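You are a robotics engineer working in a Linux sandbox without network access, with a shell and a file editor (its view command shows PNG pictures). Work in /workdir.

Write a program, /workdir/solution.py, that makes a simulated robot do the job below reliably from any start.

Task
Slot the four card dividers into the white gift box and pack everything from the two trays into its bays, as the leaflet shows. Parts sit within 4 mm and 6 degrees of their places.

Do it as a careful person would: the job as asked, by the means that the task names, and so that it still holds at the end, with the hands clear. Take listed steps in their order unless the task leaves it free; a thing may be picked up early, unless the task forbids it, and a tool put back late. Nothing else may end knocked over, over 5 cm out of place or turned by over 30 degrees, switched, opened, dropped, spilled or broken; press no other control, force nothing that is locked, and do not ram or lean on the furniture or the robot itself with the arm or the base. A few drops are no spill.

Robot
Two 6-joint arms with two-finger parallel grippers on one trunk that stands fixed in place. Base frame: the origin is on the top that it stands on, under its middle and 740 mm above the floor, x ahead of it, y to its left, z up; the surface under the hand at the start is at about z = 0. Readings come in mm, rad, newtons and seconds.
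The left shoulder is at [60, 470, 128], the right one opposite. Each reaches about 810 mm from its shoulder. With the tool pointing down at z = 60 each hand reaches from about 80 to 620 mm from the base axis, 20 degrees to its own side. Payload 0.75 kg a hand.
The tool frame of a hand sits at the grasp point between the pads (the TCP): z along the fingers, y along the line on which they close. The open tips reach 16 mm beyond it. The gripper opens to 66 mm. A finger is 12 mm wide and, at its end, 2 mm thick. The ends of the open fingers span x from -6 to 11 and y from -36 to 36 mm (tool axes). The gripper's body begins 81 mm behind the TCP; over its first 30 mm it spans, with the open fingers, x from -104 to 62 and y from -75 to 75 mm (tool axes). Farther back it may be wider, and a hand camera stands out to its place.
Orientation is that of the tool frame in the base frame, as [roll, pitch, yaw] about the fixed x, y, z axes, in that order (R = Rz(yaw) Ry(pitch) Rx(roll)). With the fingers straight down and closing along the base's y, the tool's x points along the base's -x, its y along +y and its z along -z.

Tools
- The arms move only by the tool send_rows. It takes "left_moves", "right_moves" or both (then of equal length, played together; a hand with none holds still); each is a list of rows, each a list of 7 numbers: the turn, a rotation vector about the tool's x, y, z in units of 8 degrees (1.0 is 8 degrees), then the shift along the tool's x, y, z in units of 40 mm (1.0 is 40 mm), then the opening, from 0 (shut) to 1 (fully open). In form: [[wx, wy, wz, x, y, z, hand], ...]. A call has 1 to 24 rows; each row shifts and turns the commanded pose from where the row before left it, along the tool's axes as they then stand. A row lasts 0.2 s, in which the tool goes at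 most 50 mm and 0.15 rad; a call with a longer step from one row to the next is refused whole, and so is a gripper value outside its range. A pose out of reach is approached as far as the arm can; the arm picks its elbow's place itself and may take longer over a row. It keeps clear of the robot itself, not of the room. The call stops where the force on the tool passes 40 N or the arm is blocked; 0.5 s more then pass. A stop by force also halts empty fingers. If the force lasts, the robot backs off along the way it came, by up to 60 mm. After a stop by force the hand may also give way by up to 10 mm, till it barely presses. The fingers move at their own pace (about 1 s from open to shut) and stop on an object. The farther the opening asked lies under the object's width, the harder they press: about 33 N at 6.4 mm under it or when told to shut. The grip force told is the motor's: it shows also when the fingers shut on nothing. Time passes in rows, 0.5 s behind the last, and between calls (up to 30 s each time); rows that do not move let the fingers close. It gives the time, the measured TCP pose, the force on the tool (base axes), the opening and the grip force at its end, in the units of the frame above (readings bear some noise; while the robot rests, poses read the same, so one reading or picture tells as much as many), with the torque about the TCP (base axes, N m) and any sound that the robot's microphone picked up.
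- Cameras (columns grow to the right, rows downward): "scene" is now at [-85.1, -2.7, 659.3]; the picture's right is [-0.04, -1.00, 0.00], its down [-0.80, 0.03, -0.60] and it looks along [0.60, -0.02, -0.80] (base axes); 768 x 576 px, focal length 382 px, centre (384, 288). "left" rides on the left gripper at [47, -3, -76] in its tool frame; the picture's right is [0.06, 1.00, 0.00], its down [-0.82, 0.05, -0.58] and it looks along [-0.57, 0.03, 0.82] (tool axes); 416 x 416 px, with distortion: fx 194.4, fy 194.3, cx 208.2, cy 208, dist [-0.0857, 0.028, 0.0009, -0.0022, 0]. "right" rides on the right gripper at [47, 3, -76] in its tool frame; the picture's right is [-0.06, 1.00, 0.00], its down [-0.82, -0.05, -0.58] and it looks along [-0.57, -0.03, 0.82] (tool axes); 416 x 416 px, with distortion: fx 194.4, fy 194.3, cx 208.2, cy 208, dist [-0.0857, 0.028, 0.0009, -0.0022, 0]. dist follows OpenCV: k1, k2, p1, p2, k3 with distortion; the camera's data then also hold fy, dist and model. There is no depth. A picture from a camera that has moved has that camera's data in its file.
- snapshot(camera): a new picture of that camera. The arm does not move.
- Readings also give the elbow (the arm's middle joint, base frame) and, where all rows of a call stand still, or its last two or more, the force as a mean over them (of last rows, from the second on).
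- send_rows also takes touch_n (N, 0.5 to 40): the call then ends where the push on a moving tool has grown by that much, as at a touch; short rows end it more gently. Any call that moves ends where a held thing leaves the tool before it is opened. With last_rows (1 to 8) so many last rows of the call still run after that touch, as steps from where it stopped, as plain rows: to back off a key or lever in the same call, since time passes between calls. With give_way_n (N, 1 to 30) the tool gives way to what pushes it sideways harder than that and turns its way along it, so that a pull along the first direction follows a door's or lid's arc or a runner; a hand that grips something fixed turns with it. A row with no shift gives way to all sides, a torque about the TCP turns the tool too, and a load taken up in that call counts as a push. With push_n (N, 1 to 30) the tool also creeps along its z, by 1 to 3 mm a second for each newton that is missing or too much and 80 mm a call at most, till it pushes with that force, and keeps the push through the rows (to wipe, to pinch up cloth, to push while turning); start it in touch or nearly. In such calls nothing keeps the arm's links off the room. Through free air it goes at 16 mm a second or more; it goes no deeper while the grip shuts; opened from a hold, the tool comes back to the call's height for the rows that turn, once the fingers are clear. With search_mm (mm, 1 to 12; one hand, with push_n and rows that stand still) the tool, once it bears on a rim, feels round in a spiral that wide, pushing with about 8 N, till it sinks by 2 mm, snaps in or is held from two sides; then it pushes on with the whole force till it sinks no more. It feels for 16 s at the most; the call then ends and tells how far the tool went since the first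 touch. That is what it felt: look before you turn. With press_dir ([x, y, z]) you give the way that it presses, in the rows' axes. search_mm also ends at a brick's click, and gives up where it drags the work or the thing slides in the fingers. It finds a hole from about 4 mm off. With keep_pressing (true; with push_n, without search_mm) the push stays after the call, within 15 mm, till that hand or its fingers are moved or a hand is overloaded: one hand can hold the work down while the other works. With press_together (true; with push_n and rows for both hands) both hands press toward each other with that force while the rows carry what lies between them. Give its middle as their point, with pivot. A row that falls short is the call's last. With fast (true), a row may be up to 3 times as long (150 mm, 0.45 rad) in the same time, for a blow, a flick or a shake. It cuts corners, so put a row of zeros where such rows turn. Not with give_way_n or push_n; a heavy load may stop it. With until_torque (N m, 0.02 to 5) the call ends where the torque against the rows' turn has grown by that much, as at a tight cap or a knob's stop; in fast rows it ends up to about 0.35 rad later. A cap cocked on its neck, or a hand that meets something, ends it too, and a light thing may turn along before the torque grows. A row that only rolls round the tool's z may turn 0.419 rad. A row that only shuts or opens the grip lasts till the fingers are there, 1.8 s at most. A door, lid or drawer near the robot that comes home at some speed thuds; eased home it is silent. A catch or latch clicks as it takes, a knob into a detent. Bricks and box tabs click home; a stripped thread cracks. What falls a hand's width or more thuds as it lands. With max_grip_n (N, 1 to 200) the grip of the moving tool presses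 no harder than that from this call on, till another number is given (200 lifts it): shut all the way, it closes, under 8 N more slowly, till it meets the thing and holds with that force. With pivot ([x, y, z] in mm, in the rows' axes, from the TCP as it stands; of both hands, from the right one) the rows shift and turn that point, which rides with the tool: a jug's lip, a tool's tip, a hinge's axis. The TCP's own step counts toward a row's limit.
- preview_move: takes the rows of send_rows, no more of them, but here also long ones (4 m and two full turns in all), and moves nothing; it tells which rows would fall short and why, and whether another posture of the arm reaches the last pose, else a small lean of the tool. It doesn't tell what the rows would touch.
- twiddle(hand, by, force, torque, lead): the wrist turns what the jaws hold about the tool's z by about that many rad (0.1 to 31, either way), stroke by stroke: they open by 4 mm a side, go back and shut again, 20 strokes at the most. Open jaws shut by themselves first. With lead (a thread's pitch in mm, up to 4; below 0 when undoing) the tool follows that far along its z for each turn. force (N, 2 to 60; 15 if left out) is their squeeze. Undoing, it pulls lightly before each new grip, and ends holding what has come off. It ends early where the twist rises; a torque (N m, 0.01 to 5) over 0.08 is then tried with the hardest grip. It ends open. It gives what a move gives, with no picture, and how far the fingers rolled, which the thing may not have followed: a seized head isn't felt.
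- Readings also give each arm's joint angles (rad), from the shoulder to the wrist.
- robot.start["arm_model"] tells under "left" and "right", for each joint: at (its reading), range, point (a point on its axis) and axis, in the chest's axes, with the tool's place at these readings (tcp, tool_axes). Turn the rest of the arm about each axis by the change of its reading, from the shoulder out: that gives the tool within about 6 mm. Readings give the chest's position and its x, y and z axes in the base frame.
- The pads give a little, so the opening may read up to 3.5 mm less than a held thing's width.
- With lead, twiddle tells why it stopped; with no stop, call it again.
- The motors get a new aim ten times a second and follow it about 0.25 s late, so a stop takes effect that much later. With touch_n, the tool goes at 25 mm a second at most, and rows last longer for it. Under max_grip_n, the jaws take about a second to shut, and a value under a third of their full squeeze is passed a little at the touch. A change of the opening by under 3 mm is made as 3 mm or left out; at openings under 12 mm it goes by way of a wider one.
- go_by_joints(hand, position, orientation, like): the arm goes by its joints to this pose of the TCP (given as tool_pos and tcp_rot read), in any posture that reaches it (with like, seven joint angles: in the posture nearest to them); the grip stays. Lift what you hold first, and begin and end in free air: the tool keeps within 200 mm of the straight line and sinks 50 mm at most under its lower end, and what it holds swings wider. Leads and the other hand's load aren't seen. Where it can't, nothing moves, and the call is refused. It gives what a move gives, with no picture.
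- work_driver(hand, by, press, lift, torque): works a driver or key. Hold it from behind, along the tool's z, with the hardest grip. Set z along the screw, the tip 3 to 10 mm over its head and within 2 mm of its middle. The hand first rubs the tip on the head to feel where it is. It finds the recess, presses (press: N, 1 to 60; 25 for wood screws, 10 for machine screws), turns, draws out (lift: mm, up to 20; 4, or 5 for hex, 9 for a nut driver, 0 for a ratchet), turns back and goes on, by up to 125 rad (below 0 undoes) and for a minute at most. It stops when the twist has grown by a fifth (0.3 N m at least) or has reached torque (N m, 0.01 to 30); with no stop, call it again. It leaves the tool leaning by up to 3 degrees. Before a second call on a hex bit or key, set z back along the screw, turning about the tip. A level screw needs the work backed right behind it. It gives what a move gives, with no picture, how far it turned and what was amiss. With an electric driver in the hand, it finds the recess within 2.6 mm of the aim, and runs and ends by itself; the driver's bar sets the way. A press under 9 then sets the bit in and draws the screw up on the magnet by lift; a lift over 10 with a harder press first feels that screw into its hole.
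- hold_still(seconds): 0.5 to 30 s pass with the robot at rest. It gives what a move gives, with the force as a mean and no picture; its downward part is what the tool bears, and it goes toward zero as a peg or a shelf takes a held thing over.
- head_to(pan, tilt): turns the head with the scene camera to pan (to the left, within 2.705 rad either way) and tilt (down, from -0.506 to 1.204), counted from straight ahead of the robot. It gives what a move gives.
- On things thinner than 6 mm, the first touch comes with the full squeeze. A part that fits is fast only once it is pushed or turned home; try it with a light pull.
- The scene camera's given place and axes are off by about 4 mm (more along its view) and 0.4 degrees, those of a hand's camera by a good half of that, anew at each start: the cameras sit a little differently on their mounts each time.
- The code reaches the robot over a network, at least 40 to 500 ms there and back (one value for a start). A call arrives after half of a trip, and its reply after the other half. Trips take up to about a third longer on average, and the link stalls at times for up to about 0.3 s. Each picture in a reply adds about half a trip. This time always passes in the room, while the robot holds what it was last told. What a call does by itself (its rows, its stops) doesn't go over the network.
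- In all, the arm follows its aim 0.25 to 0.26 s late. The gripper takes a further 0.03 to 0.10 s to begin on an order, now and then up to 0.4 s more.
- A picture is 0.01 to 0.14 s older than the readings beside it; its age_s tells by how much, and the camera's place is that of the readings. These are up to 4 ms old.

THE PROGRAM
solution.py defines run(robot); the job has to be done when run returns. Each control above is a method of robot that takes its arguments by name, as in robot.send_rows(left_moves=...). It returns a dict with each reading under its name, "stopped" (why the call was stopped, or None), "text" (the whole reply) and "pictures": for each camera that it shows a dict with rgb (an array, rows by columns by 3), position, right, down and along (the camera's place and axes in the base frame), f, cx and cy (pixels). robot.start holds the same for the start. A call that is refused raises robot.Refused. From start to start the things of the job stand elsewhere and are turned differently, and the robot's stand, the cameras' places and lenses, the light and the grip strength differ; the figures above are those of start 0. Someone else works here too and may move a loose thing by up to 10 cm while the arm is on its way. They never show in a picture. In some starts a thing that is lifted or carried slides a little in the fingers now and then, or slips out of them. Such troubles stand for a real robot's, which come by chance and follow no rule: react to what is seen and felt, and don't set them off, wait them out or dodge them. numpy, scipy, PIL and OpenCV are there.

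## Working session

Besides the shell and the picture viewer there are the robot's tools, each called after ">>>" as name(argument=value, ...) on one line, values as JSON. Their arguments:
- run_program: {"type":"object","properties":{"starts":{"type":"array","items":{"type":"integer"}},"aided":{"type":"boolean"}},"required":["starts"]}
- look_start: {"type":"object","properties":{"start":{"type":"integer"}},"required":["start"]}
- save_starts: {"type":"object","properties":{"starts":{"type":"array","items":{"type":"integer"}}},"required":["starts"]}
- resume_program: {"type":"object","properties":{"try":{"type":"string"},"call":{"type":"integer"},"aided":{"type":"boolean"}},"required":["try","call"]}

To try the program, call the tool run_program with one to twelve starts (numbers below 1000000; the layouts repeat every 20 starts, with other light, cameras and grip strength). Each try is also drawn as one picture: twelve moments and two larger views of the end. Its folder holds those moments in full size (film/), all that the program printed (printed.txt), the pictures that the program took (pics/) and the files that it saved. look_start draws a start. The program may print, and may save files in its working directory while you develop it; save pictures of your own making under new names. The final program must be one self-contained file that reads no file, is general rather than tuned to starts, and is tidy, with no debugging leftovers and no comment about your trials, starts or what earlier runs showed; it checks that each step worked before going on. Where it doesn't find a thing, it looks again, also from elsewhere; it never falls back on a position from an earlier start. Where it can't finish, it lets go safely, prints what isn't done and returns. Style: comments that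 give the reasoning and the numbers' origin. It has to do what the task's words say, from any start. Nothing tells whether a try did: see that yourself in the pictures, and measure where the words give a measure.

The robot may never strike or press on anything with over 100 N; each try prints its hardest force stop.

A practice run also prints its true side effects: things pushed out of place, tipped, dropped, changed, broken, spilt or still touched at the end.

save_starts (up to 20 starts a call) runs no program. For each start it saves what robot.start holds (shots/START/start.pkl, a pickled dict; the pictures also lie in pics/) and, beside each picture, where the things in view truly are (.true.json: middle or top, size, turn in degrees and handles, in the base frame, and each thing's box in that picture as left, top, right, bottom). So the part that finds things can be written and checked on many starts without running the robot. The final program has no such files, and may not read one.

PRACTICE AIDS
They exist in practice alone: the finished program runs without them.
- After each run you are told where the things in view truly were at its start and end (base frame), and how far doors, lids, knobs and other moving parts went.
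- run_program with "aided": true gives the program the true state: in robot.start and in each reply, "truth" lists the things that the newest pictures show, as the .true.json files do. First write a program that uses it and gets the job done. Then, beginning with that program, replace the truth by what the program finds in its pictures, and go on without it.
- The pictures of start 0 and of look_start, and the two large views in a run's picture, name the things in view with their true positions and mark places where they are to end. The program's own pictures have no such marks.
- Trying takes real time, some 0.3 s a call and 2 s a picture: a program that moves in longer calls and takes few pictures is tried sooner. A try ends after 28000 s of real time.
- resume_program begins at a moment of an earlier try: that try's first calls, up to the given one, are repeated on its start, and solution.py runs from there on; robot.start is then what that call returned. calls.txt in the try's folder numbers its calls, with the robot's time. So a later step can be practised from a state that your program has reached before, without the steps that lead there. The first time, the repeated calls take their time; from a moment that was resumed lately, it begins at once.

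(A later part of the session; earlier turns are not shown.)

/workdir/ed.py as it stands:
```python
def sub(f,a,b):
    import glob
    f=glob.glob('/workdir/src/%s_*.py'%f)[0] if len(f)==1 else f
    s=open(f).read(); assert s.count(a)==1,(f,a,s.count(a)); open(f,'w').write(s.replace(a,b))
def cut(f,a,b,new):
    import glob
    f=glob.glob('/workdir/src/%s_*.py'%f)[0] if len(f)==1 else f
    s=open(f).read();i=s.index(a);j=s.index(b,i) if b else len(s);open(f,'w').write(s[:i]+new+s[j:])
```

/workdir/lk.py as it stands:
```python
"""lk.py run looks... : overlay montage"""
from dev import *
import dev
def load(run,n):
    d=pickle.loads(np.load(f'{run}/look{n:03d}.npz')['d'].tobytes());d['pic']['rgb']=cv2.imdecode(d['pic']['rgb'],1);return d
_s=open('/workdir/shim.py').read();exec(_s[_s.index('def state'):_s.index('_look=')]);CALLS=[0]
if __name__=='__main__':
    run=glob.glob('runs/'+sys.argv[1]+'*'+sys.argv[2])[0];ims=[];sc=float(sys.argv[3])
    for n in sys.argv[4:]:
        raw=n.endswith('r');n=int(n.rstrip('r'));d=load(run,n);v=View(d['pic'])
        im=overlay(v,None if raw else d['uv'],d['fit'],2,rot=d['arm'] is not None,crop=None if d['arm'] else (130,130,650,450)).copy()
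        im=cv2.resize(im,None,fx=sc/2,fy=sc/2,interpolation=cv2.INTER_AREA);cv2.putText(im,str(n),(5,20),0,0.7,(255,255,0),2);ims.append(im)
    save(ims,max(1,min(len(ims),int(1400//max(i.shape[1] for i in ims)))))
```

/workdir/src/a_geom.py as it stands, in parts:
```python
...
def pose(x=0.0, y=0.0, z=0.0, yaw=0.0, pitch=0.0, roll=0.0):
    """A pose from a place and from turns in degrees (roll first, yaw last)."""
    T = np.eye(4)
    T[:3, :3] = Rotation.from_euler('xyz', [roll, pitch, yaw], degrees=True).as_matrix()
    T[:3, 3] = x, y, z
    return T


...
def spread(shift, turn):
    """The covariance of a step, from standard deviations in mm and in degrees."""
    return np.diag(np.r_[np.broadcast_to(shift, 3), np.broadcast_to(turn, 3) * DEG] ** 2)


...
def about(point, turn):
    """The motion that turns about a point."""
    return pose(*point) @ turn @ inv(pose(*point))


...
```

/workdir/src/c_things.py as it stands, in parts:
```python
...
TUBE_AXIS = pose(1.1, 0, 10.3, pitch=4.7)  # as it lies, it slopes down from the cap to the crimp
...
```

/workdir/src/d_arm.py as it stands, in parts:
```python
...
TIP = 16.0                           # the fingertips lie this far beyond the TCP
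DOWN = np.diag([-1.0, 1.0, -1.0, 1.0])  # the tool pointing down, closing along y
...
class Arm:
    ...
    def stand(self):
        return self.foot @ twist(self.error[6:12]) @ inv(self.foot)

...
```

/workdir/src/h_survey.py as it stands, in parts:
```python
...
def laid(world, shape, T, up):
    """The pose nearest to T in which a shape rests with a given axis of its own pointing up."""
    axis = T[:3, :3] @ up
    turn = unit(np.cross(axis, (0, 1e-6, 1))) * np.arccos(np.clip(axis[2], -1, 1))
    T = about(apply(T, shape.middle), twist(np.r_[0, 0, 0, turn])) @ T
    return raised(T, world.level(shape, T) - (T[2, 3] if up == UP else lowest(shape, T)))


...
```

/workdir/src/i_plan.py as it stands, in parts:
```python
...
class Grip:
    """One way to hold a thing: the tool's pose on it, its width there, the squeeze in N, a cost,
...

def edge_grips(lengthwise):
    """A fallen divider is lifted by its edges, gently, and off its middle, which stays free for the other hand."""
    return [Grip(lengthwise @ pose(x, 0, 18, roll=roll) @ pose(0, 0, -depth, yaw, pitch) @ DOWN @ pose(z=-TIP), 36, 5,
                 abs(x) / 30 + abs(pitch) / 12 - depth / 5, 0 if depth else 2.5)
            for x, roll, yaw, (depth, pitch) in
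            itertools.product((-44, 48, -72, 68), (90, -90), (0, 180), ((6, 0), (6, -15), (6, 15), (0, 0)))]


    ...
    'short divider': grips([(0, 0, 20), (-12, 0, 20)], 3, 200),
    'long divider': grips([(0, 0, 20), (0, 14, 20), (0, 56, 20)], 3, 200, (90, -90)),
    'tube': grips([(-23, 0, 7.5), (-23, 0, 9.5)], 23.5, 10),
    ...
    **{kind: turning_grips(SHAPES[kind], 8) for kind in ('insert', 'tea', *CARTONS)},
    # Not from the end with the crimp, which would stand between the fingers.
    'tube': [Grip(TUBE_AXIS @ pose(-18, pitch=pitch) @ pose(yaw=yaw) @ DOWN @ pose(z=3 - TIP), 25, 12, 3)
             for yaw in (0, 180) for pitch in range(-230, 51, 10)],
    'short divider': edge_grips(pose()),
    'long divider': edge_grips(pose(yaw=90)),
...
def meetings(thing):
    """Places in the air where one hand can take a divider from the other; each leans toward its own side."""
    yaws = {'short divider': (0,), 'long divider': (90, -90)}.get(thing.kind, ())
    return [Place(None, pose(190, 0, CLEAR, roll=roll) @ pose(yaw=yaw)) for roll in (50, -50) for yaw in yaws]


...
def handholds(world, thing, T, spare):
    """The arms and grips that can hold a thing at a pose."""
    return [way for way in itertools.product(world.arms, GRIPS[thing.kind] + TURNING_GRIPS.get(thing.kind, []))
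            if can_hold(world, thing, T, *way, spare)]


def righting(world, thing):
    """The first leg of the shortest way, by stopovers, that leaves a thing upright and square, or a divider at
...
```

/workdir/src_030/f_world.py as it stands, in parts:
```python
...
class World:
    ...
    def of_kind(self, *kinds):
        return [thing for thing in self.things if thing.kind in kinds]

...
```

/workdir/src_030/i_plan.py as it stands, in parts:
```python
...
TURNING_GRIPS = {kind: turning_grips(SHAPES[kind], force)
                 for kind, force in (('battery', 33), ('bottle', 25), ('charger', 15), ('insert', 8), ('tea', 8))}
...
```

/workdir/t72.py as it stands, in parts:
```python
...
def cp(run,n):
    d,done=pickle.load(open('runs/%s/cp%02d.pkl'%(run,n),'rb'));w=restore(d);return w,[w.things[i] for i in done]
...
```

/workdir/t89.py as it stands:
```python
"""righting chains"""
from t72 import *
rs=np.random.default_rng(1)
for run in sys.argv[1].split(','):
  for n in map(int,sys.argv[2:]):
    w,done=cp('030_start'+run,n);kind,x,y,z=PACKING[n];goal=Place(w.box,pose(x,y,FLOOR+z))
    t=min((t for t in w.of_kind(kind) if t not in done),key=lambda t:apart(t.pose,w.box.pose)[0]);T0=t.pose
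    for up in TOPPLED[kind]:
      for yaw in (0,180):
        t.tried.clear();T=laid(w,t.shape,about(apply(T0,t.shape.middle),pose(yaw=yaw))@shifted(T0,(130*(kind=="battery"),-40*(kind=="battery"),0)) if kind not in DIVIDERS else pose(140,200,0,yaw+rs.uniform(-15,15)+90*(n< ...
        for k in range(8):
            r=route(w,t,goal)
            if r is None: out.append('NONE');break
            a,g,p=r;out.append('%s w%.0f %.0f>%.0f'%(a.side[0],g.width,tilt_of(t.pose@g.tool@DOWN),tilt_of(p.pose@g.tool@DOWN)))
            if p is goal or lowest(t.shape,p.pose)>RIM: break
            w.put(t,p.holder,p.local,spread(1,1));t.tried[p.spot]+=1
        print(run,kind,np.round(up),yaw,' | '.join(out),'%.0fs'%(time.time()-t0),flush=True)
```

```bash
cd /workdir && export OMP_NUM_THREADS=1 OPENBLAS_NUM_THREADS=1; python3 - <<'EOF'
from ed import *
cut('i',"    # Not from the end with the crimp","    'short divider': edge_grips","    'tube': tube_grips(),\n")
sub('i',"def edge_grips",'''def tube_grips():
    """A tube is turned over by way of standing on its cap, and is then taken by its crimp to face about."""
    def grip(x, pitch, yaw, width):
        return Grip(TUBE_AXIS @ pose(x, pitch=pitch) @ pose(yaw=yaw) @ DOWN @ pose(z=3 - TIP), width, 12, 3)

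    return ([grip(-18, pitch, yaw, 25) for pitch in range(-230, 51, 5) for yaw in (0, 180)]
            + [grip(47, 90, yaw, 5) for yaw in (90, -90)])


def edge_grips''')
EOF
cat > t90.py <<'EOF'
from t72 import *
w,done=cp('030_start32',3);t=w.of_kind('long divider')[0];G=TURNING_GRIPS[t.kind]
for p in meetings(t): print(p.pose[:3,:3].T.round(1).tolist(),[(a.side[0],G.index(g) if g in G else 'face') for a,g in handholds(w,t,p.pose,12)])
for yaw in range(150,215,10):
    T=laid(w,t.shape,pose(140,200,0,yaw),(1,0,0));w.stand(t,T,spread(1,1));print(yaw,[(a.side[0],G.index(g)) for a,g in handholds(w,t,T,0)],righting(w,t) is not None)
EOF
(timeout 560 python3 t89.py 32 4 > o1.txt & timeout 560 python3 t90.py > o2.txt; wait); cat o1.txt o2.txt
```

```text
32 tube [ 1.  0. -0.] 0 NONE 8s
32 tube [ 1.  0. -0.] 180 NONE 8s
32 tube [-0.  0. -1.] 0 NONE 8s
32 tube [-0.  0. -1.] 180 NONE 8s
[[0.0, 0.6, 0.8], [-1.0, 0.0, 0.0], [0.0, -0.8, 0.6]] [('l', 4), ('l', 5), ('l', 6), ('l', 7), ('l', 20), ('l', 21), ('l', 22), ('l', 23), ('l', 36), ('l', 37), ('l', 38), ('l', 39), ('l', 52), ('l', 53), ('l', 54), ('l', 55)]
[[0.0, -0.6, -0.8], [1.0, 0.0, 0.0], [0.0, -0.8, 0.6]] [('l', 8), ('l', 9), ('l', 10), ('l', 11), ('l', 24), ('l', 25), ('l', 26), ('l', 27), ('l', 40), ('l', 41), ('l', 42), ('l', 43), ('l', 56), ('l', 57), ('l', 58), ('l', 59)]
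[[0.0, 0.6, -0.8], [-1.0, 0.0, -0.0], [0.0, 0.8, 0.6]] [('r', 12), ('r', 13), ('r', 14), ('r', 15), ('r', 28), ('r', 29), ('r', 30), ('r', 31), ('r', 44), ('r', 45), ('r', 46), ('r', 47), ('r', 60), ('r', 62), ('r', 63)]
[[0.0, -0.6, 0.8], [1.0, 0.0, -0.0], [0.0, 0.8, 0.6]] [('r', 0), ('r', 1), ('r', 2), ('r', 3), ('r', 16), ('r', 17), ('r', 18), ('r', 19), ('r', 32), ('r', 34), ('r', 35), ('r', 48), ('r', 49), ('r', 50), ('r', 51)]
150 [('l', 7), ('l', 23), ('l', 39), ('l', 55)] True
160 [('l', 3), ('l', 7), ('l', 19), ('l', 23), ('l', 35), ('l', 39), ('l', 51), ('l', 55)] True
170 [('l', 3), ('l', 7), ('l', 19), ('l', 23), ('l', 35), ('l', 39), ('l', 51), ('l', 55)] True
180 [('l', 3), ('l', 19), ('l', 35), ('l', 39), ('l', 51)] True
190 [('l', 3), ('l', 19), ('l', 35), ('l', 51)] False
200 [('l', 3), ('l', 19), ('l', 35), ('l', 51)] False
210 [('l', 3), ('l', 19), ('l', 35), ('l', 51)] False
```

```bash
cd /workdir && ls && wc -l src/*.py && cat src/i_plan.py
```

```text
all
an1.py
an2.py
an3.py
an4.py
an5.py
an6.py
an7.py
an8.py
base.py
build.py
bundle.py
bx.py
cal7.pkl
cams.pkl
cams0.pkl
cams7.pkl
dev.py
drops.py
e40.py
e41.py
e50.py
e51.py
e52.py
e53.py
e60.py
e61.py
e62.py
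ed.py
ev.py
f1.txt
f2.txt
fake.py
fit7.pkl
fitb0.pkl
fitb7.pkl
fric.pkl
keepout.pkl
kin.py
lk.py
lk2.py
lm.py
lz.py
lz2.py
lz3.py
mont.py
o0.txt
o1.txt
o2.txt
pics
runs
rv.py
s2.py
shapes_dev.py
shim.py
shots
sl.sh
sm.sh
solution.py
src
src_016
src_019
src_025
src_026
src_027
src_030
src_old
start0
t1.py
t10.py
t11.py
t12.py
t13.py
t14.py
t15.py
t16.py
t17.py
t18.py
t19.py
t2.py
t20.py
t21.py
t22.py
t23.py
t24.py
t25.py
t26.py
t27.py
t28.py
t29.py
t3.py
t30.py
t31.py
t32.py
t33.py
t34.py
t35.py
t4.py
t40.py
t41.py
t42.py
t43.py
t44.py
t45.py
t46.py
t5.py
t50.py
t51.py
t52.py
t53.py
t54.py
t55.py
t56.py
t57.py
t58.py
t59.py
t6.py
t60.py
t61.py
t62.py
t63.py
t64.py
t65.py
t66.py
t67.py
t68.py
t69.py
t7.py
t70.py
t71.py
t72.py
t73.py
t74.py
t75.py
t76.py
t77.py
t78.py
t8.py
t80.py
t81.py
t82.py
t83.py
t84.py
t85.py
t86.py
t87.py
t88.py
t89.py
t9.py
t90.py
tl.py
v
x1.py
x2.py
x3.py
x4.py
x5.py
x6.py
x7.py
x8.py
zm.py
   252 src/a_geom.py
   178 src/b_view.py
   127 src/c_things.py
   209 src/d_arm.py
   125 src/e_find.py
   314 src/f_world.py
   151 src/g_rig.py
   245 src/h_survey.py
   307 src/i_plan.py
   319 src/j_skills.py
   150 src/k_job.py
  2377 total


# ----------------------------------------------------------------------------
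# Choosing a hand and a grip
# ----------------------------------------------------------------------------
class Grip:
    """One way to hold a thing: the tool's pose on it, its width there, the squeeze in N, a cost,
    and by how much the fingers aim lower so as to feel what the thing lies on."""

    def __init__(self, tool, width, force, cost, sink=0.0):
        self.tool, self.width, self.force, self.cost, self.sink = tool, width, force, cost, sink


def grips(spots, width, force, yaws=(0, 180), cost=0):
    """Grips from above with the fingertips at any of some spots, the best first. Leaning adds reach."""
    return [Grip(pose(*spot, yaw, pitch) @ DOWN @ pose(z=-TIP), width, force, cost + rank + abs(pitch) / 12)
            for (rank, spot), yaw, pitch in itertools.product(enumerate(spots), yaws, (0, -8, -16, -24, 8, 16))]


def turning_grips(shape, force):
    """Grips for standing a toppled thing up: across each side that fits the hand, from all round."""
    size, options = shape.high - shape.low, []
    for across, pitch, yaw in itertools.product((pose(), pose(yaw=90), pose(roll=90)), range(0, 360, 15), (0, 180)):
        T = across @ pose(pitch=pitch) @ pose(yaw=yaw)
        tool = shifted(T, shape.middle + 0.2 * size * T[:3, 2]) @ DOWN @ pose(z=min(10, size.min() - 13) - TIP)
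        options.append(Grip(tool, size @ np.abs(T[:3, 1]), force, 3))
    return [grip for grip in options if grip.width < OPEN - 1]


def tube_grips():
    """A tube is turned over by way of standing on its cap, and is then taken by its crimp to face about."""
    def grip(x, pitch, yaw, width):
        return Grip(TUBE_AXIS @ pose(x, pitch=pitch) @ pose(yaw=yaw) @ DOWN @ pose(z=3 - TIP), width, 12, 3)

    return ([grip(-18, pitch, yaw, 25) for pitch in range(-230, 51, 5) for yaw in (0, 180)]
            + [grip(47, 90, yaw, 5) for yaw in (90, -90)])


def edge_grips(lengthwise):
    """A fallen divider is lifted by its edges, gently, and off its middle, which stays free for the other hand."""
    return [Grip(lengthwise @ pose(x, 0, 18, roll=roll) @ pose(0, 0, -depth, yaw, pitch) @ DOWN @ pose(z=-TIP), 36, 5,
                 abs(x) / 30 + abs(pitch) / 12 - depth / 5, 0 if depth else 2.5)
            for x, roll, yaw, (depth, pitch) in
            itertools.product((-44, 48, -72, 68), (90, -90), (0, 180), ((6, 0), (6, -15), (6, 15), (0, 0)))]


# The tips go only as deep as a safe hold needs, because the bays leave them little room. Cartons
# and soft things get a light squeeze; the thin dividers feel the full one at the first touch anyway.
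GRIPS = {
    'short divider': grips([(0, 0, 20), (-12, 0, 20)], 3, 200),
    'long divider': grips([(0, 0, 20), (0, 14, 20), (0, 56, 20)], 3, 200, (90, -90)),
    'tube': grips([(-23, 0, 7.5), (-23, 0, 9.5)], 23.5, 10),
    'charger': grips([(0, 0, 16), (-12, 0, 16), (12, 0, 16)], 33, 15),
    'insert': grips([(0, 0, 16)], 3, 15),  # by the web between its holes: it is too wide for the hand
    **dict.fromkeys(CARTONS, grips([(0, 0, 9), (-12, 0, 9), (0, 0, 11), (-30, 0, 9), (30, 0, 9)], 27, 8)),
    'cable': grips([(0, 0, 6), (0, 0, 9)], 38, 10),
    'tea': grips([(0, 0, 21)], 38, 8) + grips([(0, 0, 21)], 54, 8, (90, -90), 6),
    'towel': grips([(0, 0, 8), (-12, 0, 8), (0, 0, 10), (-26, 0, 8), (26, 0, 8)], 41, 8),
    'battery': grips([(0, 0, 50), (-15, 0, 50), (15, 0, 50)], 28, 30),
    'bottle': grips([(0, 0, 68)], 20, 25, range(0, 360, 30)),
}
TURNING_GRIPS = {
    **{kind: turning_grips(SHAPES[kind], force) for kind, force in (('battery', 33), ('bottle', 25), ('charger', 15))},
    **{kind: turning_grips(SHAPES[kind], 8) for kind in ('insert', 'tea', *CARTONS)},
    'tube': tube_grips(),
    'short divider': edge_grips(pose()),
    'long divider': edge_grips(pose(yaw=90)),
}
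LET_GO = 4.0  # the fingers open this much wider than a thing to let go of it
AJAR = 4.0    # the opening for pressing on a thing's top
SNUG = (*DIVIDERS, 'insert', 'bottle')  # these have about 1 mm of play in their places
TALL = ('battery',)                     # and this would topple if drawn by its top
# Two things are let go beside their places by what they were measured to drift, and a tube clear of the back ribs.
OFFSETS = {'cable': (0, 1.5), 'battery': (0, -0.6), 'tube': (-1.1, 0)}
# Bare table that both hands reach, and beside that, where one of them can lean far to both sides.
SPARE_SPOTS = [(135, 0), (115, 0), (95, 0), (115, 75), (115, -75), (95, 75), (95, -75)]
TURNING_SPOTS = [[(125, 170), (110, 220)], [(125, -170), (110, -220)]]


def levelled(thing):
    """A thing's pose without a slight tilt, which the pads will take out."""
    T = thing.pose
    return T if tilt_of(T) > 7 else pose(*thing.middle, yaw_of(T)) @ inv(pose(*thing.shape.middle))


def room(world, thing, T, opening):
    """The gap between a hand at a pose and all but the thing that it handles."""
    hand = hand_bodies(T, opening)
    return gap(hand, world.bodies(thing), min(6.0, *(lowest(*body) for body in hand)))


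def reaches(arm, T, rise, spare=1.0):
    """Whether a hand gets to a pose and to one above it, its wrist unwound. Plans keep some reach spare."""
    def easy(X):
        q = arm.joints_for(X, margin=0.1 + 0.1 * spare) if arm.stretch(X) < 591 - 7 * spare and arm.has_room(X) else None
        if q is None or abs(q[3]) > 1.5 or q[4] < 0.25:  # a nearly straight wrist would whirl round
            return False
        return X[0, 3] > 220 or gap(hand_bodies(arm.chain(q)[0], OPEN), [(MAST, pose())]) > 2 + 6 * spare

    return abs(yaw_of(T @ DOWN)) < 120 - 5 * spare and easy(raised(T, rise)) and easy(T)


def strain(arm, T):
    """A small cost for a far turned wrist and a far stretched arm."""
    return abs(yaw_of(T @ DOWN)) / 200 + max(0, arm.stretch(T) - 540) / 40


def release_height(world, thing, T, opening, most):
    """How far above a pose the hand has to stay for its fingers to be clear; None if over `most`."""
    def clear(height):
        return room(world, thing, raised(T, height), opening) > 1.0

    low, high = 0.0, most
    if not clear(high):
        return None
    if clear(low):
        return low
    while high - low > 1:
        middle = (low + high) / 2
        low, high = (low, middle) if clear(middle) else (middle, high)
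    return high


def clearance(world, thing, T, most):
    """The gap around a thing on its way down to a pose, up to a limit."""
    return gap([(thing.shape, raised(T, height)) for height in (4, 12, 24, 36)], world.bodies(thing), most)


def neighbours(world, thing, T):
    """The loose things in the box that lie next to or under a thing at a pose."""
    return [other for other in world.known(thing) if other.holder is world.box and other.kind not in SNUG
            and gap([(thing.shape, T)], [other.body], 6) < 6]


def centred(world, thing, place):
    """Where to let go for a place: up to 2 mm off it, in the middle of the room that ribs and neighbours leave."""
    place = Place(place.holder, place.local @ pose(*OFFSETS.get(thing.kind, (0, 0))))
    # Of a tube, only the corners of the thin crimp come near the ribs.
    for axis in np.eye(3)[int(thing.kind == 'tube'):2] if thing.kind not in SNUG else ():
        options = [(abs(way), Place(place.holder, place.local @ pose(*way * axis))) for way in np.arange(-2, 2.1, 0.5)]
        others = [other.body for other in world.known(thing) if axis[1] or other.kind in ('box', 'long divider')]
        place = max(options, key=lambda item: gap([(thing.shape, raised(item[1].pose, 4))], others, 1.5) - item[0] / 4)[1]
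    return place


def tippings(thing):
    """A thing's poses when tipped up about an edge of its underside, the slightest first, with a cost."""
    shape, options = thing.shape, []
    # Half of the angle at which the thing would topple, and no more than the slope of a finger's back.
    most = np.minimum((25, 20), np.arctan2(shape.high[:2], shape.middle[2]) / DEG / 2) * (thing.kind not in SNUG + TALL)
    for roll, pitch in itertools.product(range(-20, 21, 4), range(-25, 26, 5)):
        if abs(pitch) <= most[0] and abs(roll) <= most[1] and min(abs(roll), abs(pitch)) <= 5:
            X = about((np.sign(pitch) * shape.high[0], -np.sign(roll) * shape.high[1]), pose(pitch=pitch, roll=roll))
            options.append(((apply(X, shape.middle)[2] - shape.middle[2]) / 2 + (abs(roll) + abs(pitch)) / 8, X))
    return sorted(options, key=lambda item: item[0])


def landing(world, arm, thing, grip, T, limit, spare=1.0):
    """The pose, relative to its place T, in which a thing is best let go, and a cost.

    The fingers are wedges, too thick for the gaps beside most things. Leaning away from a wall
    makes room for them, and a thing that already rests on one edge sinks flat without wandering.
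    The cost is the free fall that remains, in mm, and a little for the tipping.
    """
    best = limit, None
    least = clearance(world, thing, T, 2.2) - 0.2  # tipping must not bring a thing closer to the walls on its way in
    for cost, X in tippings(thing) if tilt_of(T) < 45 else [(0, pose())]:
        # A thing that falls while tipped lands on a corner, so there the fall counts for more.
        tool, weight = T @ X @ grip.tool, 1 + cost / 15
        if cost > best[0] - 1:
            break
        height = release_height(world, thing, tool, grip.width + LET_GO, (best[0] - cost) / weight)
        if height is not None and reaches(arm, raised(tool, height), RIM + 8 - height, spare) and (
                tilt_of(X) < 1 or clearance(world, thing, raised(T @ X, height), 2.2) > least):
            best = cost + weight * height, inv(T) @ raised(T @ X, height)
    return best


def best_grip(world, thing, start, goal, limit):
    """The cheapest way to take a thing from one pose to another: (cost, arm, grip); the limit and None if none."""
    best = limit, None, None
    for grip, arm in itertools.product(sorted(GRIPS[thing.kind], key=lambda grip: grip.cost), world.arms):
        ends = start @ grip.tool, goal @ grip.tool
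        total = grip.cost + sum(strain(arm, T) for T in ends) + 1.5 * max(0, thing.tried[arm, grip] - 1)
        if (total < best[0] - 0.3 and reaches(arm, ends[0], 50) and reaches(arm, ends[1], RIM + 8)
                and room(world, thing, ends[0], grip.width + 6) > 1):
            fall, release = landing(world, arm, thing, grip, goal, min(55, 4 * (best[0] - total)))
            if release is not None:
                best = total + fall / 4, arm, grip
    return best


def pressing(world, thing, place):
    """Where to put the shut fingertips on a thing to draw it to a place: the arm, and its pose on the thing.

    A thing that is turned is drawn by the end that is farther off, else by its middle.
    """
    def off(spot):
        return (apply(place.pose, spot) - apply(thing.pose, spot))[:2]

    middle = thing.shape.middle
    ends = [middle + (s * 0.65 * thing.shape.high[0], 0, 0) for s in (-1, 1)]
    end = max(ends, key=lambda spot: np.linalg.norm(off(spot)))
    spots = [end, middle] if np.linalg.norm(off(end) - off(middle)) > 1.0 else [middle]
    # A tube would only roll under the fingers at its round end, and roll back.
    for spot in [middle + (10, 0, 0)] if thing.kind == 'tube' else spots:
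        over = apply(thing.pose, spot) + (0, 0, 100)
        depth, owner = cast([thing.body], over, np.array([[0, 0, -1.0]]))[:2]
        arms = sorted(world.arms, key=lambda arm: -arm.sign * over[1])
        for roll, pitch, arm in itertools.product((0, 8, -8), (0, -10, -20), arms):
            T = pose(*over[:2], over[2] - depth[0], yaw_of(place.pose), pitch, roll) @ DOWN @ pose(-4, 0, -TIP)
            if owner[0] == 0 and reaches(arm, T, 70, 0) and room(world, thing, T, AJAR) > 1:
                return arm, inv(thing.pose) @ T
    return None, None


def stopovers(world, thing, any_way_up=False):
    """Where a hand can leave a thing for a new grip: on the table, but an upright divider in a free slot."""
    def is_open(place):
        body = [(thing.shape, raised(place.pose, 1))]
        return (max(apart(place.pose, thing.pose)) > 15 and thing.tried[place.spot] < 3 and gap(body, [(MAST, pose())]) > 5
                and gap(body, world.bodies(thing), 30) > (0.3 if place.holder else 20))

    stances = [UP] * (thing.kind not in DIVIDERS) + TOPPLED.get(thing.kind, []) * any_way_up
    places = [Place(world.box, pose(0, y, FLOOR)) for y in SLOTS_Y if thing.kind == 'short divider']
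    places = list(filter(is_open, places))
    for up, yaw in itertools.product(stances, range(0, 360, 45) if any_way_up else (0, 90)):
        for spots in [SPARE_SPOTS] + TURNING_SPOTS * any_way_up:
            row = filter(is_open, (Place(None, laid(world, thing.shape, pose(*spot, 0, yaw), up)) for spot in spots))
            places += itertools.islice(row, 1 if any_way_up else None)
    return places


def meetings(thing):
    """Places in the air where one hand can take a divider from the other; each leans toward its own side."""
    yaws = {'short divider': (0,), 'long divider': (90, -90)}.get(thing.kind, ())
    return [Place(None, pose(190, 0, CLEAR, roll=roll) @ pose(yaw=yaw)) for roll in (50, -50) for yaw in yaws]


def can_hold(world, thing, T, arm, grip, spare):
    """Whether a hand can hold a thing at a pose, with some room to spare."""
    tool = T @ grip.tool
    return (tilt_of(tool @ DOWN) < 65 and abs(tool[2, 1]) < 0.7 and reaches(arm, tool, 90)
            and room(world, thing, tool, min(OPEN, grip.width + 6) + spare) > 1)


def handholds(world, thing, T, spare):
    """The arms and grips that can hold a thing at a pose."""
    return [way for way in itertools.product(world.arms, GRIPS[thing.kind] + TURNING_GRIPS.get(thing.kind, []))
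            if can_hold(world, thing, T, *way, spare)]


def righting(world, thing):
    """The first leg of the shortest way, by stopovers, that leaves a thing upright and square, or a divider at
    a meeting of the hands; None if there is none.

    Taken with the hand leaning one way and put down with it leaning the other, a thing turns over by a quarter.
    The search goes backward from the ends, one leg at a time.
    """
    def cost(leg):
        arm, grip, place = leg
        leans = [tilt_of(T @ grip.tool @ DOWN) / 30 for T in (thing.pose, place.pose)]
        return grip.cost + grip.width / 20 + np.square(leans).sum() + thing.tried[arm, grip] / 4

    places, first = stopovers(world, thing, any_way_up=True), handholds(world, thing, levelled(thing), 0)
    ends = meetings(thing) or [place for place in places if tilt_of(place.pose) < 1
                               and (thing.shape.is_round or abs(yaw_of(place.pose)) < 1)]
    known = set()
    while ends and first:
        legs = [(*way, place) for place in ends for way in first if can_hold(world, thing, place.pose, *way, 12)]
        if legs:
            return min(legs, key=cost)
        onward = {way for place in ends for way in handholds(world, thing, place.pose, 12)} - known
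        ends = [place for place in places if any(can_hold(world, thing, place.pose, *way, 12) for way in onward)]
        places, known = [place for place in places if place not in ends], known | onward
    return None


def route(world, thing, goal):
    """The next leg of a thing's way to a place: the arm, the grip and the leg's end; None if there is no way."""
    (cost, arm, grip), stop = best_grip(world, thing, levelled(thing), goal.pose, 30), goal
    # A stopover is worth its while if it saves about 14 mm of free fall.
    for place in stopovers(world, thing) if cost > 7 else ():
        first = best_grip(world, thing, levelled(thing), place.pose, cost - 3.5)
        second = first[1] and best_grip(world, thing, place.pose, goal.pose, cost - 3.5 - first[0])
        if second and second[1]:
            cost, arm, grip, stop = 3 + first[0] + second[0], first[1], first[2], place
    if arm is not None:
        return arm, grip, stop
    onward = any(best_grip(world, thing, place.pose, goal.pose, 25)[1] for place in stopovers(world, thing))
    return righting(world, thing) if onward or thing.kind in DIVIDERS else None


def clearing(world, thing):
    """The nearest place to which a hemmed-in thing can be drawn, to lie flat where a hand gets at it; or None."""
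    def play(T):
        return gap([(thing.shape, raised(T, 2))], world.bodies(thing), 0)

    # The soft arm lets a wall guide the thing along, so the way may cut into one a little.
    ways, least = apply(pose(yaw=yaw_of(world.box.pose)), np.c_[ring(1, 1, 36), np.zeros(36)]), play(thing.pose) - 4
    for distance in range(15, 200, 15):
        ways = [way for way in ways if play(shifted(thing.pose, distance * way)) > least]
        for T in sorted((shifted(thing.pose, distance * way) for way in ways), key=play, reverse=True):
            flat = laid(world, thing.shape, T, stance(thing, T))
            if apply(T, thing.shape.corners)[:, 0].max() < LEAFLET and play(flat) > -2 and handholds(world, thing, flat, 10):
                return Place(None, T)
    return None
```

```bash
cd /workdir && cat src/j_skills.py
```

```text
# ----------------------------------------------------------------------------
# Taking and putting
# ----------------------------------------------------------------------------
def holds(arm, thing):
    """The pads give a little, so the opening reads somewhat less than the thing's width."""
    return max(thing.grip.width - 6, 0.6) < arm.width < thing.grip.width + 4


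def check_hold(arm, thing):
    if not holds(arm, thing):
        raise Trouble('the %s is not in the hand' % thing.kind)


def seat_in_hand(world, arm, thing, grip):
    """The pads centre a thing and turn it parallel to them; along them it stays as it lay."""
    world.hand_over(thing, arm)
    world.loosen(thing.at, seen_from(thing.local, np.eye(4), spread((0.3, 3, 0.3), (2, 0.3, 3))))
    squared = [1, 3, 5]
    noise = spread(0.3, (0.35, 0, 0.3 if thing.kind in DIVIDERS else 0.7))[squared][:, squared]
    world.learn((adjoint(thing.local) @ world.block(thing.at))[squared], -step_of(thing.local @ grip.tool)[squared], noise)


def take(rig, arm, thing, grip):
    """Come down on a thing in stages, making sure at each that it is still there, and lift it."""
    world, planned = rig.world, thing.pose
    slotted = thing.kind in SNUG and thing.rides_on(world.box) and lowest(*thing.body) < FLOOR + 10

    def tool(height=0.0):
        return raised(levelled(thing) @ grip.tool, height)

    def check(least):
        if slotted:
            return rig.follow([arm], thing)
        world.loosen(thing.at, resting(thing.shape, thing.pose, 0.7, 0.5, 0.1, 0.7))
        rig.follow([arm], thing, resting(thing.shape, thing.pose, 8, 6, 1, 1), least=least)
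        if apart(thing.pose, planned)[0] > 6:
            world.hand_over(thing, None)  # it stays where it was seen, even if its tray has moved too
            thing.lost = True
            raise Trouble('the %s has moved' % thing.kind)

    rig.travel(arm, tool(next((height for height in (50, 70) if room(world, thing, tool(height), OPEN + 10) >= 6), 90)))
    check(0.28)
    # The insert's holes leave the fingers less room than is seen from outside.
    extras = (10,) if thing.kind == 'insert' else (24, 18, 12)
    extra = next((extra for extra in extras if room(world, thing, tool(), min(OPEN, grip.width + extra)) > 2), 6)
    rig.fingers(arm, grip.width + extra)
    rig.creep(arm, rig.above(arm, tool(), apply(thing.pose, thing.shape.corners)[:, 2].max() + 6), 20)
    check(0.25)
    if rig.creep(arm, tool(-grip.sink), 8) > 2.5 + grip.sink:
        raise Trouble('the fingers met something above the %s' % thing.kind)
    check(0.15)
    thing.grip = grip
    rig.fingers(arm, 0, grip.force)
    check_hold(arm, thing)
    seat_in_hand(world, arm, thing, grip)
    start = arm.pose
    rig.move(arm, [raised(start, 15)], pace=4)
    rig.move(arm, [raised(start, 50)], pace=15)
    check_hold(arm, thing)


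def watch_point(rig, arm, T, thing, target):
    """The pose from which the free hand best tells the height of a thing at a target, while the other hand is at T."""
    world, free = rig.world, rig.other(arm)
    working = hand_bodies(T, arm.width) + hand_bodies(raised(T, 60), arm.width)
    bodies = [(thing.shape, target)] + world.bodies(thing) + working[:4]
    view, best = View(rig.robot.start['pictures'][free.side]), (0, None)
    for yaw, pitch in itertools.product((30, 60, 90), (-25, -45)):
        for distance in range(220, 460, 30):
            X = viewpoint(free, apply(target, thing.shape.middle), -free.sign * yaw, pitch, distance)
            hand = hand_bodies(X, OPEN)
            if reaches(free, X, 0) and apply(X, FINGERTIPS)[:, 2].min() > 105 and gap(hand, working, 30) >= 30:
                view.T = X @ free.mount
                by_height = Outline(view, bodies + hand, [0]).motion(view, bodies)[0][:, 2]
                best = max(best, (np.abs(by_height).sum(), X), key=lambda item: item[0])
                break
    return best[1]


def watchers(rig, arm, T, thing, target):
    """One camera can't tell depth, so the free hand comes to watch from the side. Gives the hands that look."""
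    X = watch_point(rig, arm, T, thing, target)
    if X is None:
        return [arm]
    rig.travel(rig.other(arm), X)
    return [rig.other(arm), arm]


def draw_out(rig, arm):
    """Lift the fingers slowly out from between things, and open them when they are clear."""
    start = arm.pose
    rig.move(arm, [raised(start, 20)], pace=5)
    rig.move(arm, [rig.above(arm, raised(start, 45), RIM + 35)], pace=20)
    rig.fingers(arm, OPEN)


# The stops on the way down into the box: the height of the thing's underside, and the sideways miss
# that is allowed there. A strict stop lies just above each edge that a thing could catch on (the rim
# at 62, ribs and dividers at 40, the insert at 34, the notches at 22), and a mere check 8 mm below it.
ANY = 99.0
SNUG_STOPS = [(68, 2.0), (57, ANY), (52, ANY), (43.5, 0.8), (32, ANY)]
STOPS = {'short divider': SNUG_STOPS, 'long divider': SNUG_STOPS + [(25.5, 1.2), (14, ANY)], 'insert': SNUG_STOPS,
         'bottle': [(72, 2.0), (50, ANY), (37.5, 0.8), (26, ANY)]}
LOOSE_STOPS = [(72, 2.0), (44, 1.5)]
# A divider is only 2 mm shorter than the box is wide. Turned a little, it passes the rim with 7 mm to
# spare, and the walls centre it as it is turned back. The insert passes the rim 3 mm off the wall.
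ENTRIES = {'short divider': [pose(yaw=15), pose(yaw=-15)], 'long divider': [pose(yaw=12), pose(yaw=-12)],
           'insert': [pose(y=3)]}


class Delivery:
    """Lowering the held thing to a place and letting go of it."""

    def __init__(self, rig, arm, place):
        self.rig, self.world, self.arm, self.place = rig, rig.world, arm, place
        self.thing, self.cameras = rig.held(arm), [arm]
        self.snug = self.thing.kind in SNUG and place.holder is not None
        self.entry = min(ENTRIES.get(self.thing.kind, [pose()]), key=self.effort) if self.snug else pose()
        self.plan()

    def effort(self, entry):
        T = raised(self.place.pose @ entry, RIM) @ inv(self.thing.local)
        return not reaches(self.arm, T, 8), strain(self.arm, T)

    def plan(self):
        """Choose the pose in which to let go, for the thing as it now sits in the fingers."""
        thing = self.thing
        self.seat = thing.local
        grip = Grip(inv(self.seat), thing.grip.width, thing.grip.force, 0)
        self.release = landing(self.world, self.arm, thing, grip, self.place.pose, 75, spare=0)[1]
        if self.release is None:
            raise Trouble('there is no room for the %s' % thing.kind)

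    def bottom(self):
        return lowest(self.thing.shape, self.place.pose @ self.release)

    def aim(self, height):
        """The tool's pose for a height of the thing's underside."""
        T = self.place.pose @ between(pose(), self.entry, np.clip((height - 52) / 5, 0, 1))
        if self.snug and self.thing.kind == 'bottle' and height > 20:
            # A bottle enters its hole wherever the insert stands, and then draws that along to its place.
            holes = [self.world.of_kind('insert')[0].pose @ pose(y=y) for y in HOLES]
            T = min(holes, key=lambda hole: apart(hole, self.place.pose)[0])
        return raised(T @ self.release, height - self.bottom()) @ inv(self.thing.local)

    def slide_since(self, seat):
        corners = self.thing.shape.corners
        return np.linalg.norm(apply(self.thing.local, corners) - apply(seat, corners), axis=1).max()

    def inspect(self):
        """Look at the thing and its place. The box is light and may have been nudged."""
        world, thing = self.world, self.thing
        check_hold(self.arm, thing)
        world.loosen(thing.at, in_fingers(thing, 0.1, 0.1))
        world.loosen(world.box.at, spread((0.5, 0.5, 0), (0, 0, 0.2)))
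        self.rig.follow(self.cameras, thing, in_fingers(thing, 5, 6))

    def miss(self, height):
        """The largest sideways offset of the thing's corners from where they should be."""
        corners = apply(self.thing.local, self.thing.shape.corners)
        return np.abs((apply(self.arm.pose, corners) - apply(self.aim(height), corners)) @ self.place.pose[:3, :2]).max()

    def approach(self):
        """Bring the thing over its place, and see whether it has slid in the fingers on the way."""
        rig, arm = self.rig, self.arm
        rig.travel(arm, within_reach(arm, self.aim(98 if self.place.holder else self.bottom() + 30)))
        if self.place.holder:
            T = self.aim(max(40, self.bottom()))
            self.cameras = watchers(rig, arm, T, self.thing, T @ self.thing.local)
        self.world.loosen(self.thing.at, in_fingers(self.thing, 0.6, 0.4))
        self.inspect()
        if self.slide_since(self.seat) > 2:
            self.plan()

    def lower(self):
        """Go from stop to stop. After a miss, rise a little and come down again; after a catch, go back."""
        stops = STOPS.get(self.thing.kind, LOOSE_STOPS) if self.place.holder else [(self.bottom() + 14, ANY)]
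        last = (self.bottom() + 0.5, 1.2 if self.place.holder and self.thing.kind not in DIVIDERS else ANY)
        stops = [stop for stop in stops if stop[0] > last[0] + 6] + [last]
        at, misses, catches = 0, 0, 0
        while catches < (5 if self.snug else 3) and misses < 8:
            (height, play), seat = stops[at], self.thing.local
            self.rig.creep(self.arm, self.aim(height), 5 if self.snug else 8)
            self.inspect()
            short = self.thing.middle[2] - apply(self.aim(height) @ self.thing.local, self.thing.shape.middle)[2]
            # Past its last edge a snug thing can't catch; if it stays short there, it is already on the floor.
            if short > 2.5 * (1 + catches * (self.snug and height == last[0])) or self.slide_since(seat) > 4:
                at, catches = max(0, at - 1), catches + 1
            elif self.miss(height) > play * (1 + misses / 4):
                misses += 1
            elif at + 1 < len(stops):
                at, misses = at + 1, 0
                continue
            else:
                return
            self.rig.move(self.arm, [within_reach(self.arm, self.aim(stops[at][0] + 8.5))], pace=4)
        raise Trouble('the %s does not go into its place' % self.thing.kind)

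    def let_go(self):
        """Open a little, draw the fingers out, and see where the thing has come to rest."""
        rig, world, arm, thing = self.rig, self.world, self.arm, self.thing
        rig.fingers(arm, thing.grip.width + LET_GO + (20 if self.place.holder is None else 2 * (thing.grip.width < 10)))
        doubt = resting(thing.shape, self.place.pose, *((0.5, 0.3, 0.2, 0.2) if self.snug else (2, 2, 0.3, 0.4)))
        perches = [between(thing.pose, self.place.pose, share) for share in (0, 0.4, 1)]
        world.put(thing, self.place.holder, self.place.local, doubt)
        draw_out(rig, arm)
        for other in neighbours(world, thing, thing.pose):
            world.loosen(other.at, resting(other.shape, other.pose, 1, 0.7))
        rig.follow(self.cameras, thing, resting(thing.shape, thing.pose, 4, 4, 0.3, 0.4), perches, 0.25)

    def run(self):
        self.approach()
        self.lower()
        self.let_go()


def ease(rig, thing, place):
    """Draw a thing toward a place close by, with the fingertips on its top. Tells whether a hand got there."""
    world = rig.world
    arm, tool = pressing(world, thing, place)
    if arm is None:
        return False
    rig.park(rig.other(arm))
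    rig.travel(arm, rig.above(arm, thing.pose @ tool, RIM + 30))
    cameras = watchers(rig, arm, thing.pose @ tool, thing, thing.pose)
    world.loosen(thing.at, resting(thing.shape, thing.pose, 0.7, 0.5))
    rig.follow(cameras, thing, least=0.25)
    rig.fingers(arm, AJAR)
    rig.creep(arm, raised(thing.pose @ tool, 1), 8)
    spot = apply(tool, (0, 0, TIP))
    went = rig.drag(arm, (apply(place.pose, spot) - apply(thing.pose, spot)) * (1, 1, 0))
    draw_out(rig, arm)
    # The fingertips may have slid, the thing may have turned about its other end, or it may still be caught up.
    drawn = shifted(thing.pose, went - 0.6 * unit(went))
    off = inv(place.pose) @ drawn
    T = place.pose @ pose(*off[:2, 3], 0, yaw_of(off))
    world.stand(thing, T, resting(thing.shape, T, 1.5, 1.5, 0.3, 0.4))
    world.loosen(world.box.at, spread((1, 1, 0), (0, 0, 0.4)))
    rig.follow(cameras, thing, resting(thing.shape, T, 4, 4, 0.3, 0.4), [drawn, place.pose], 0.25)
    return True


def deliver(rig, thing, places):
    """Put the held thing down at the first of some places, or else of the stopovers, that suits it as it sits in the hand."""
    for place in places + stopovers(rig.world, thing) + stopovers(rig.world, thing, any_way_up=True):
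        try:
            delivery = Delivery(rig, thing.holder, place)
        except Trouble:
            continue
        thing.tried[place.spot] += 1
        return delivery.run()
    raise Trouble('there is no room to put the %s down' % thing.kind)


def pass_across(rig, thing, meeting, goal):
    """Hold a divider out by its edges, for the other hand to take it by its faces."""
    world, giver, taker = rig.world, thing.holder, rig.other(thing.holder)
    rig.travel(giver, meeting.pose @ inv(thing.local))
    for place, grip in itertools.product([goal] + stopovers(world, thing), GRIPS[thing.kind]):
        T = thing.pose @ grip.tool
        if (reaches(taker, T, 0, 0) and gap(hand_bodies(T, 30), hand_bodies(giver.pose, OPEN)) > 5
                and landing(world, taker, thing, grip, place.pose, 10)[1] is not None):
            break
    else:
        raise Trouble('the other hand cannot take the %s over' % thing.kind)
    rig.travel(taker, T @ pose(z=-70))
    rig.fingers(taker, 30)
    for back in (30, 10, 0):
        world.loosen(thing.at, seen_from(thing.local, pose(z=TIP), spread(0.5, 1)))
        rig.follow([taker, giver], thing, in_fingers(thing, 5, 6))
        check_hold(giver, thing)
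        rig.move(taker, [thing.pose @ grip.tool @ pose(z=-back)], pace=5)
    rig.fingers(taker, 0, grip.force)
    rig.fingers(giver, OPEN)
    thing.grip = grip
    seat_in_hand(world, taker, thing, grip)
    rig.move(giver, [giver.pose @ pose(z=-60)], pace=10)
    rig.park(giver)
    check_hold(taker, thing)


def carry(rig, thing, goal):
    """One leg of a thing's way to its goal. Tells whether there is a way."""
    if thing.holder not in rig.arms:
        leg = route(rig.world, thing, goal)
        if leg is None:
            return False
        arm, grip, stop = leg
        thing.tried[arm, grip] += 1
        rig.park(rig.other(arm))
        take(rig, arm, thing, grip)
        if lowest(thing.shape, stop.pose) > RIM:
            pass_across(rig, thing, stop, goal)
        else:
            goal = stop
    deliver(rig, thing, [goal])
    return True


def set_aside(rig, thing):
    """After a trouble, a fresh grip is the safest. Only an upright divider can't stand on the table for one."""
    if thing.holder in rig.arms and not (thing.kind in DIVIDERS and thing.grip in GRIPS[thing.kind]):
        deliver(rig, thing, [])


def withdraw(rig):
    """After a trouble: note what has slipped from the fingers, and lift both hands clear."""
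    for arm in rig.arms:
        thing = rig.held(arm)
        if thing is not None and not holds(arm, thing):
            rig.world.hand_over(thing, None)
            thing.lost, thing = True, None
        if thing is None and 0.6 < arm.width < OPEN - 2:
            rig.fingers(arm, max(arm.opening, arm.width + LET_GO))
        rig.move(arm, [rig.above(arm, arm.pose, CLEAR)], pace=10)
        if thing is None and arm.opening < OPEN:
            rig.fingers(arm, OPEN)
```

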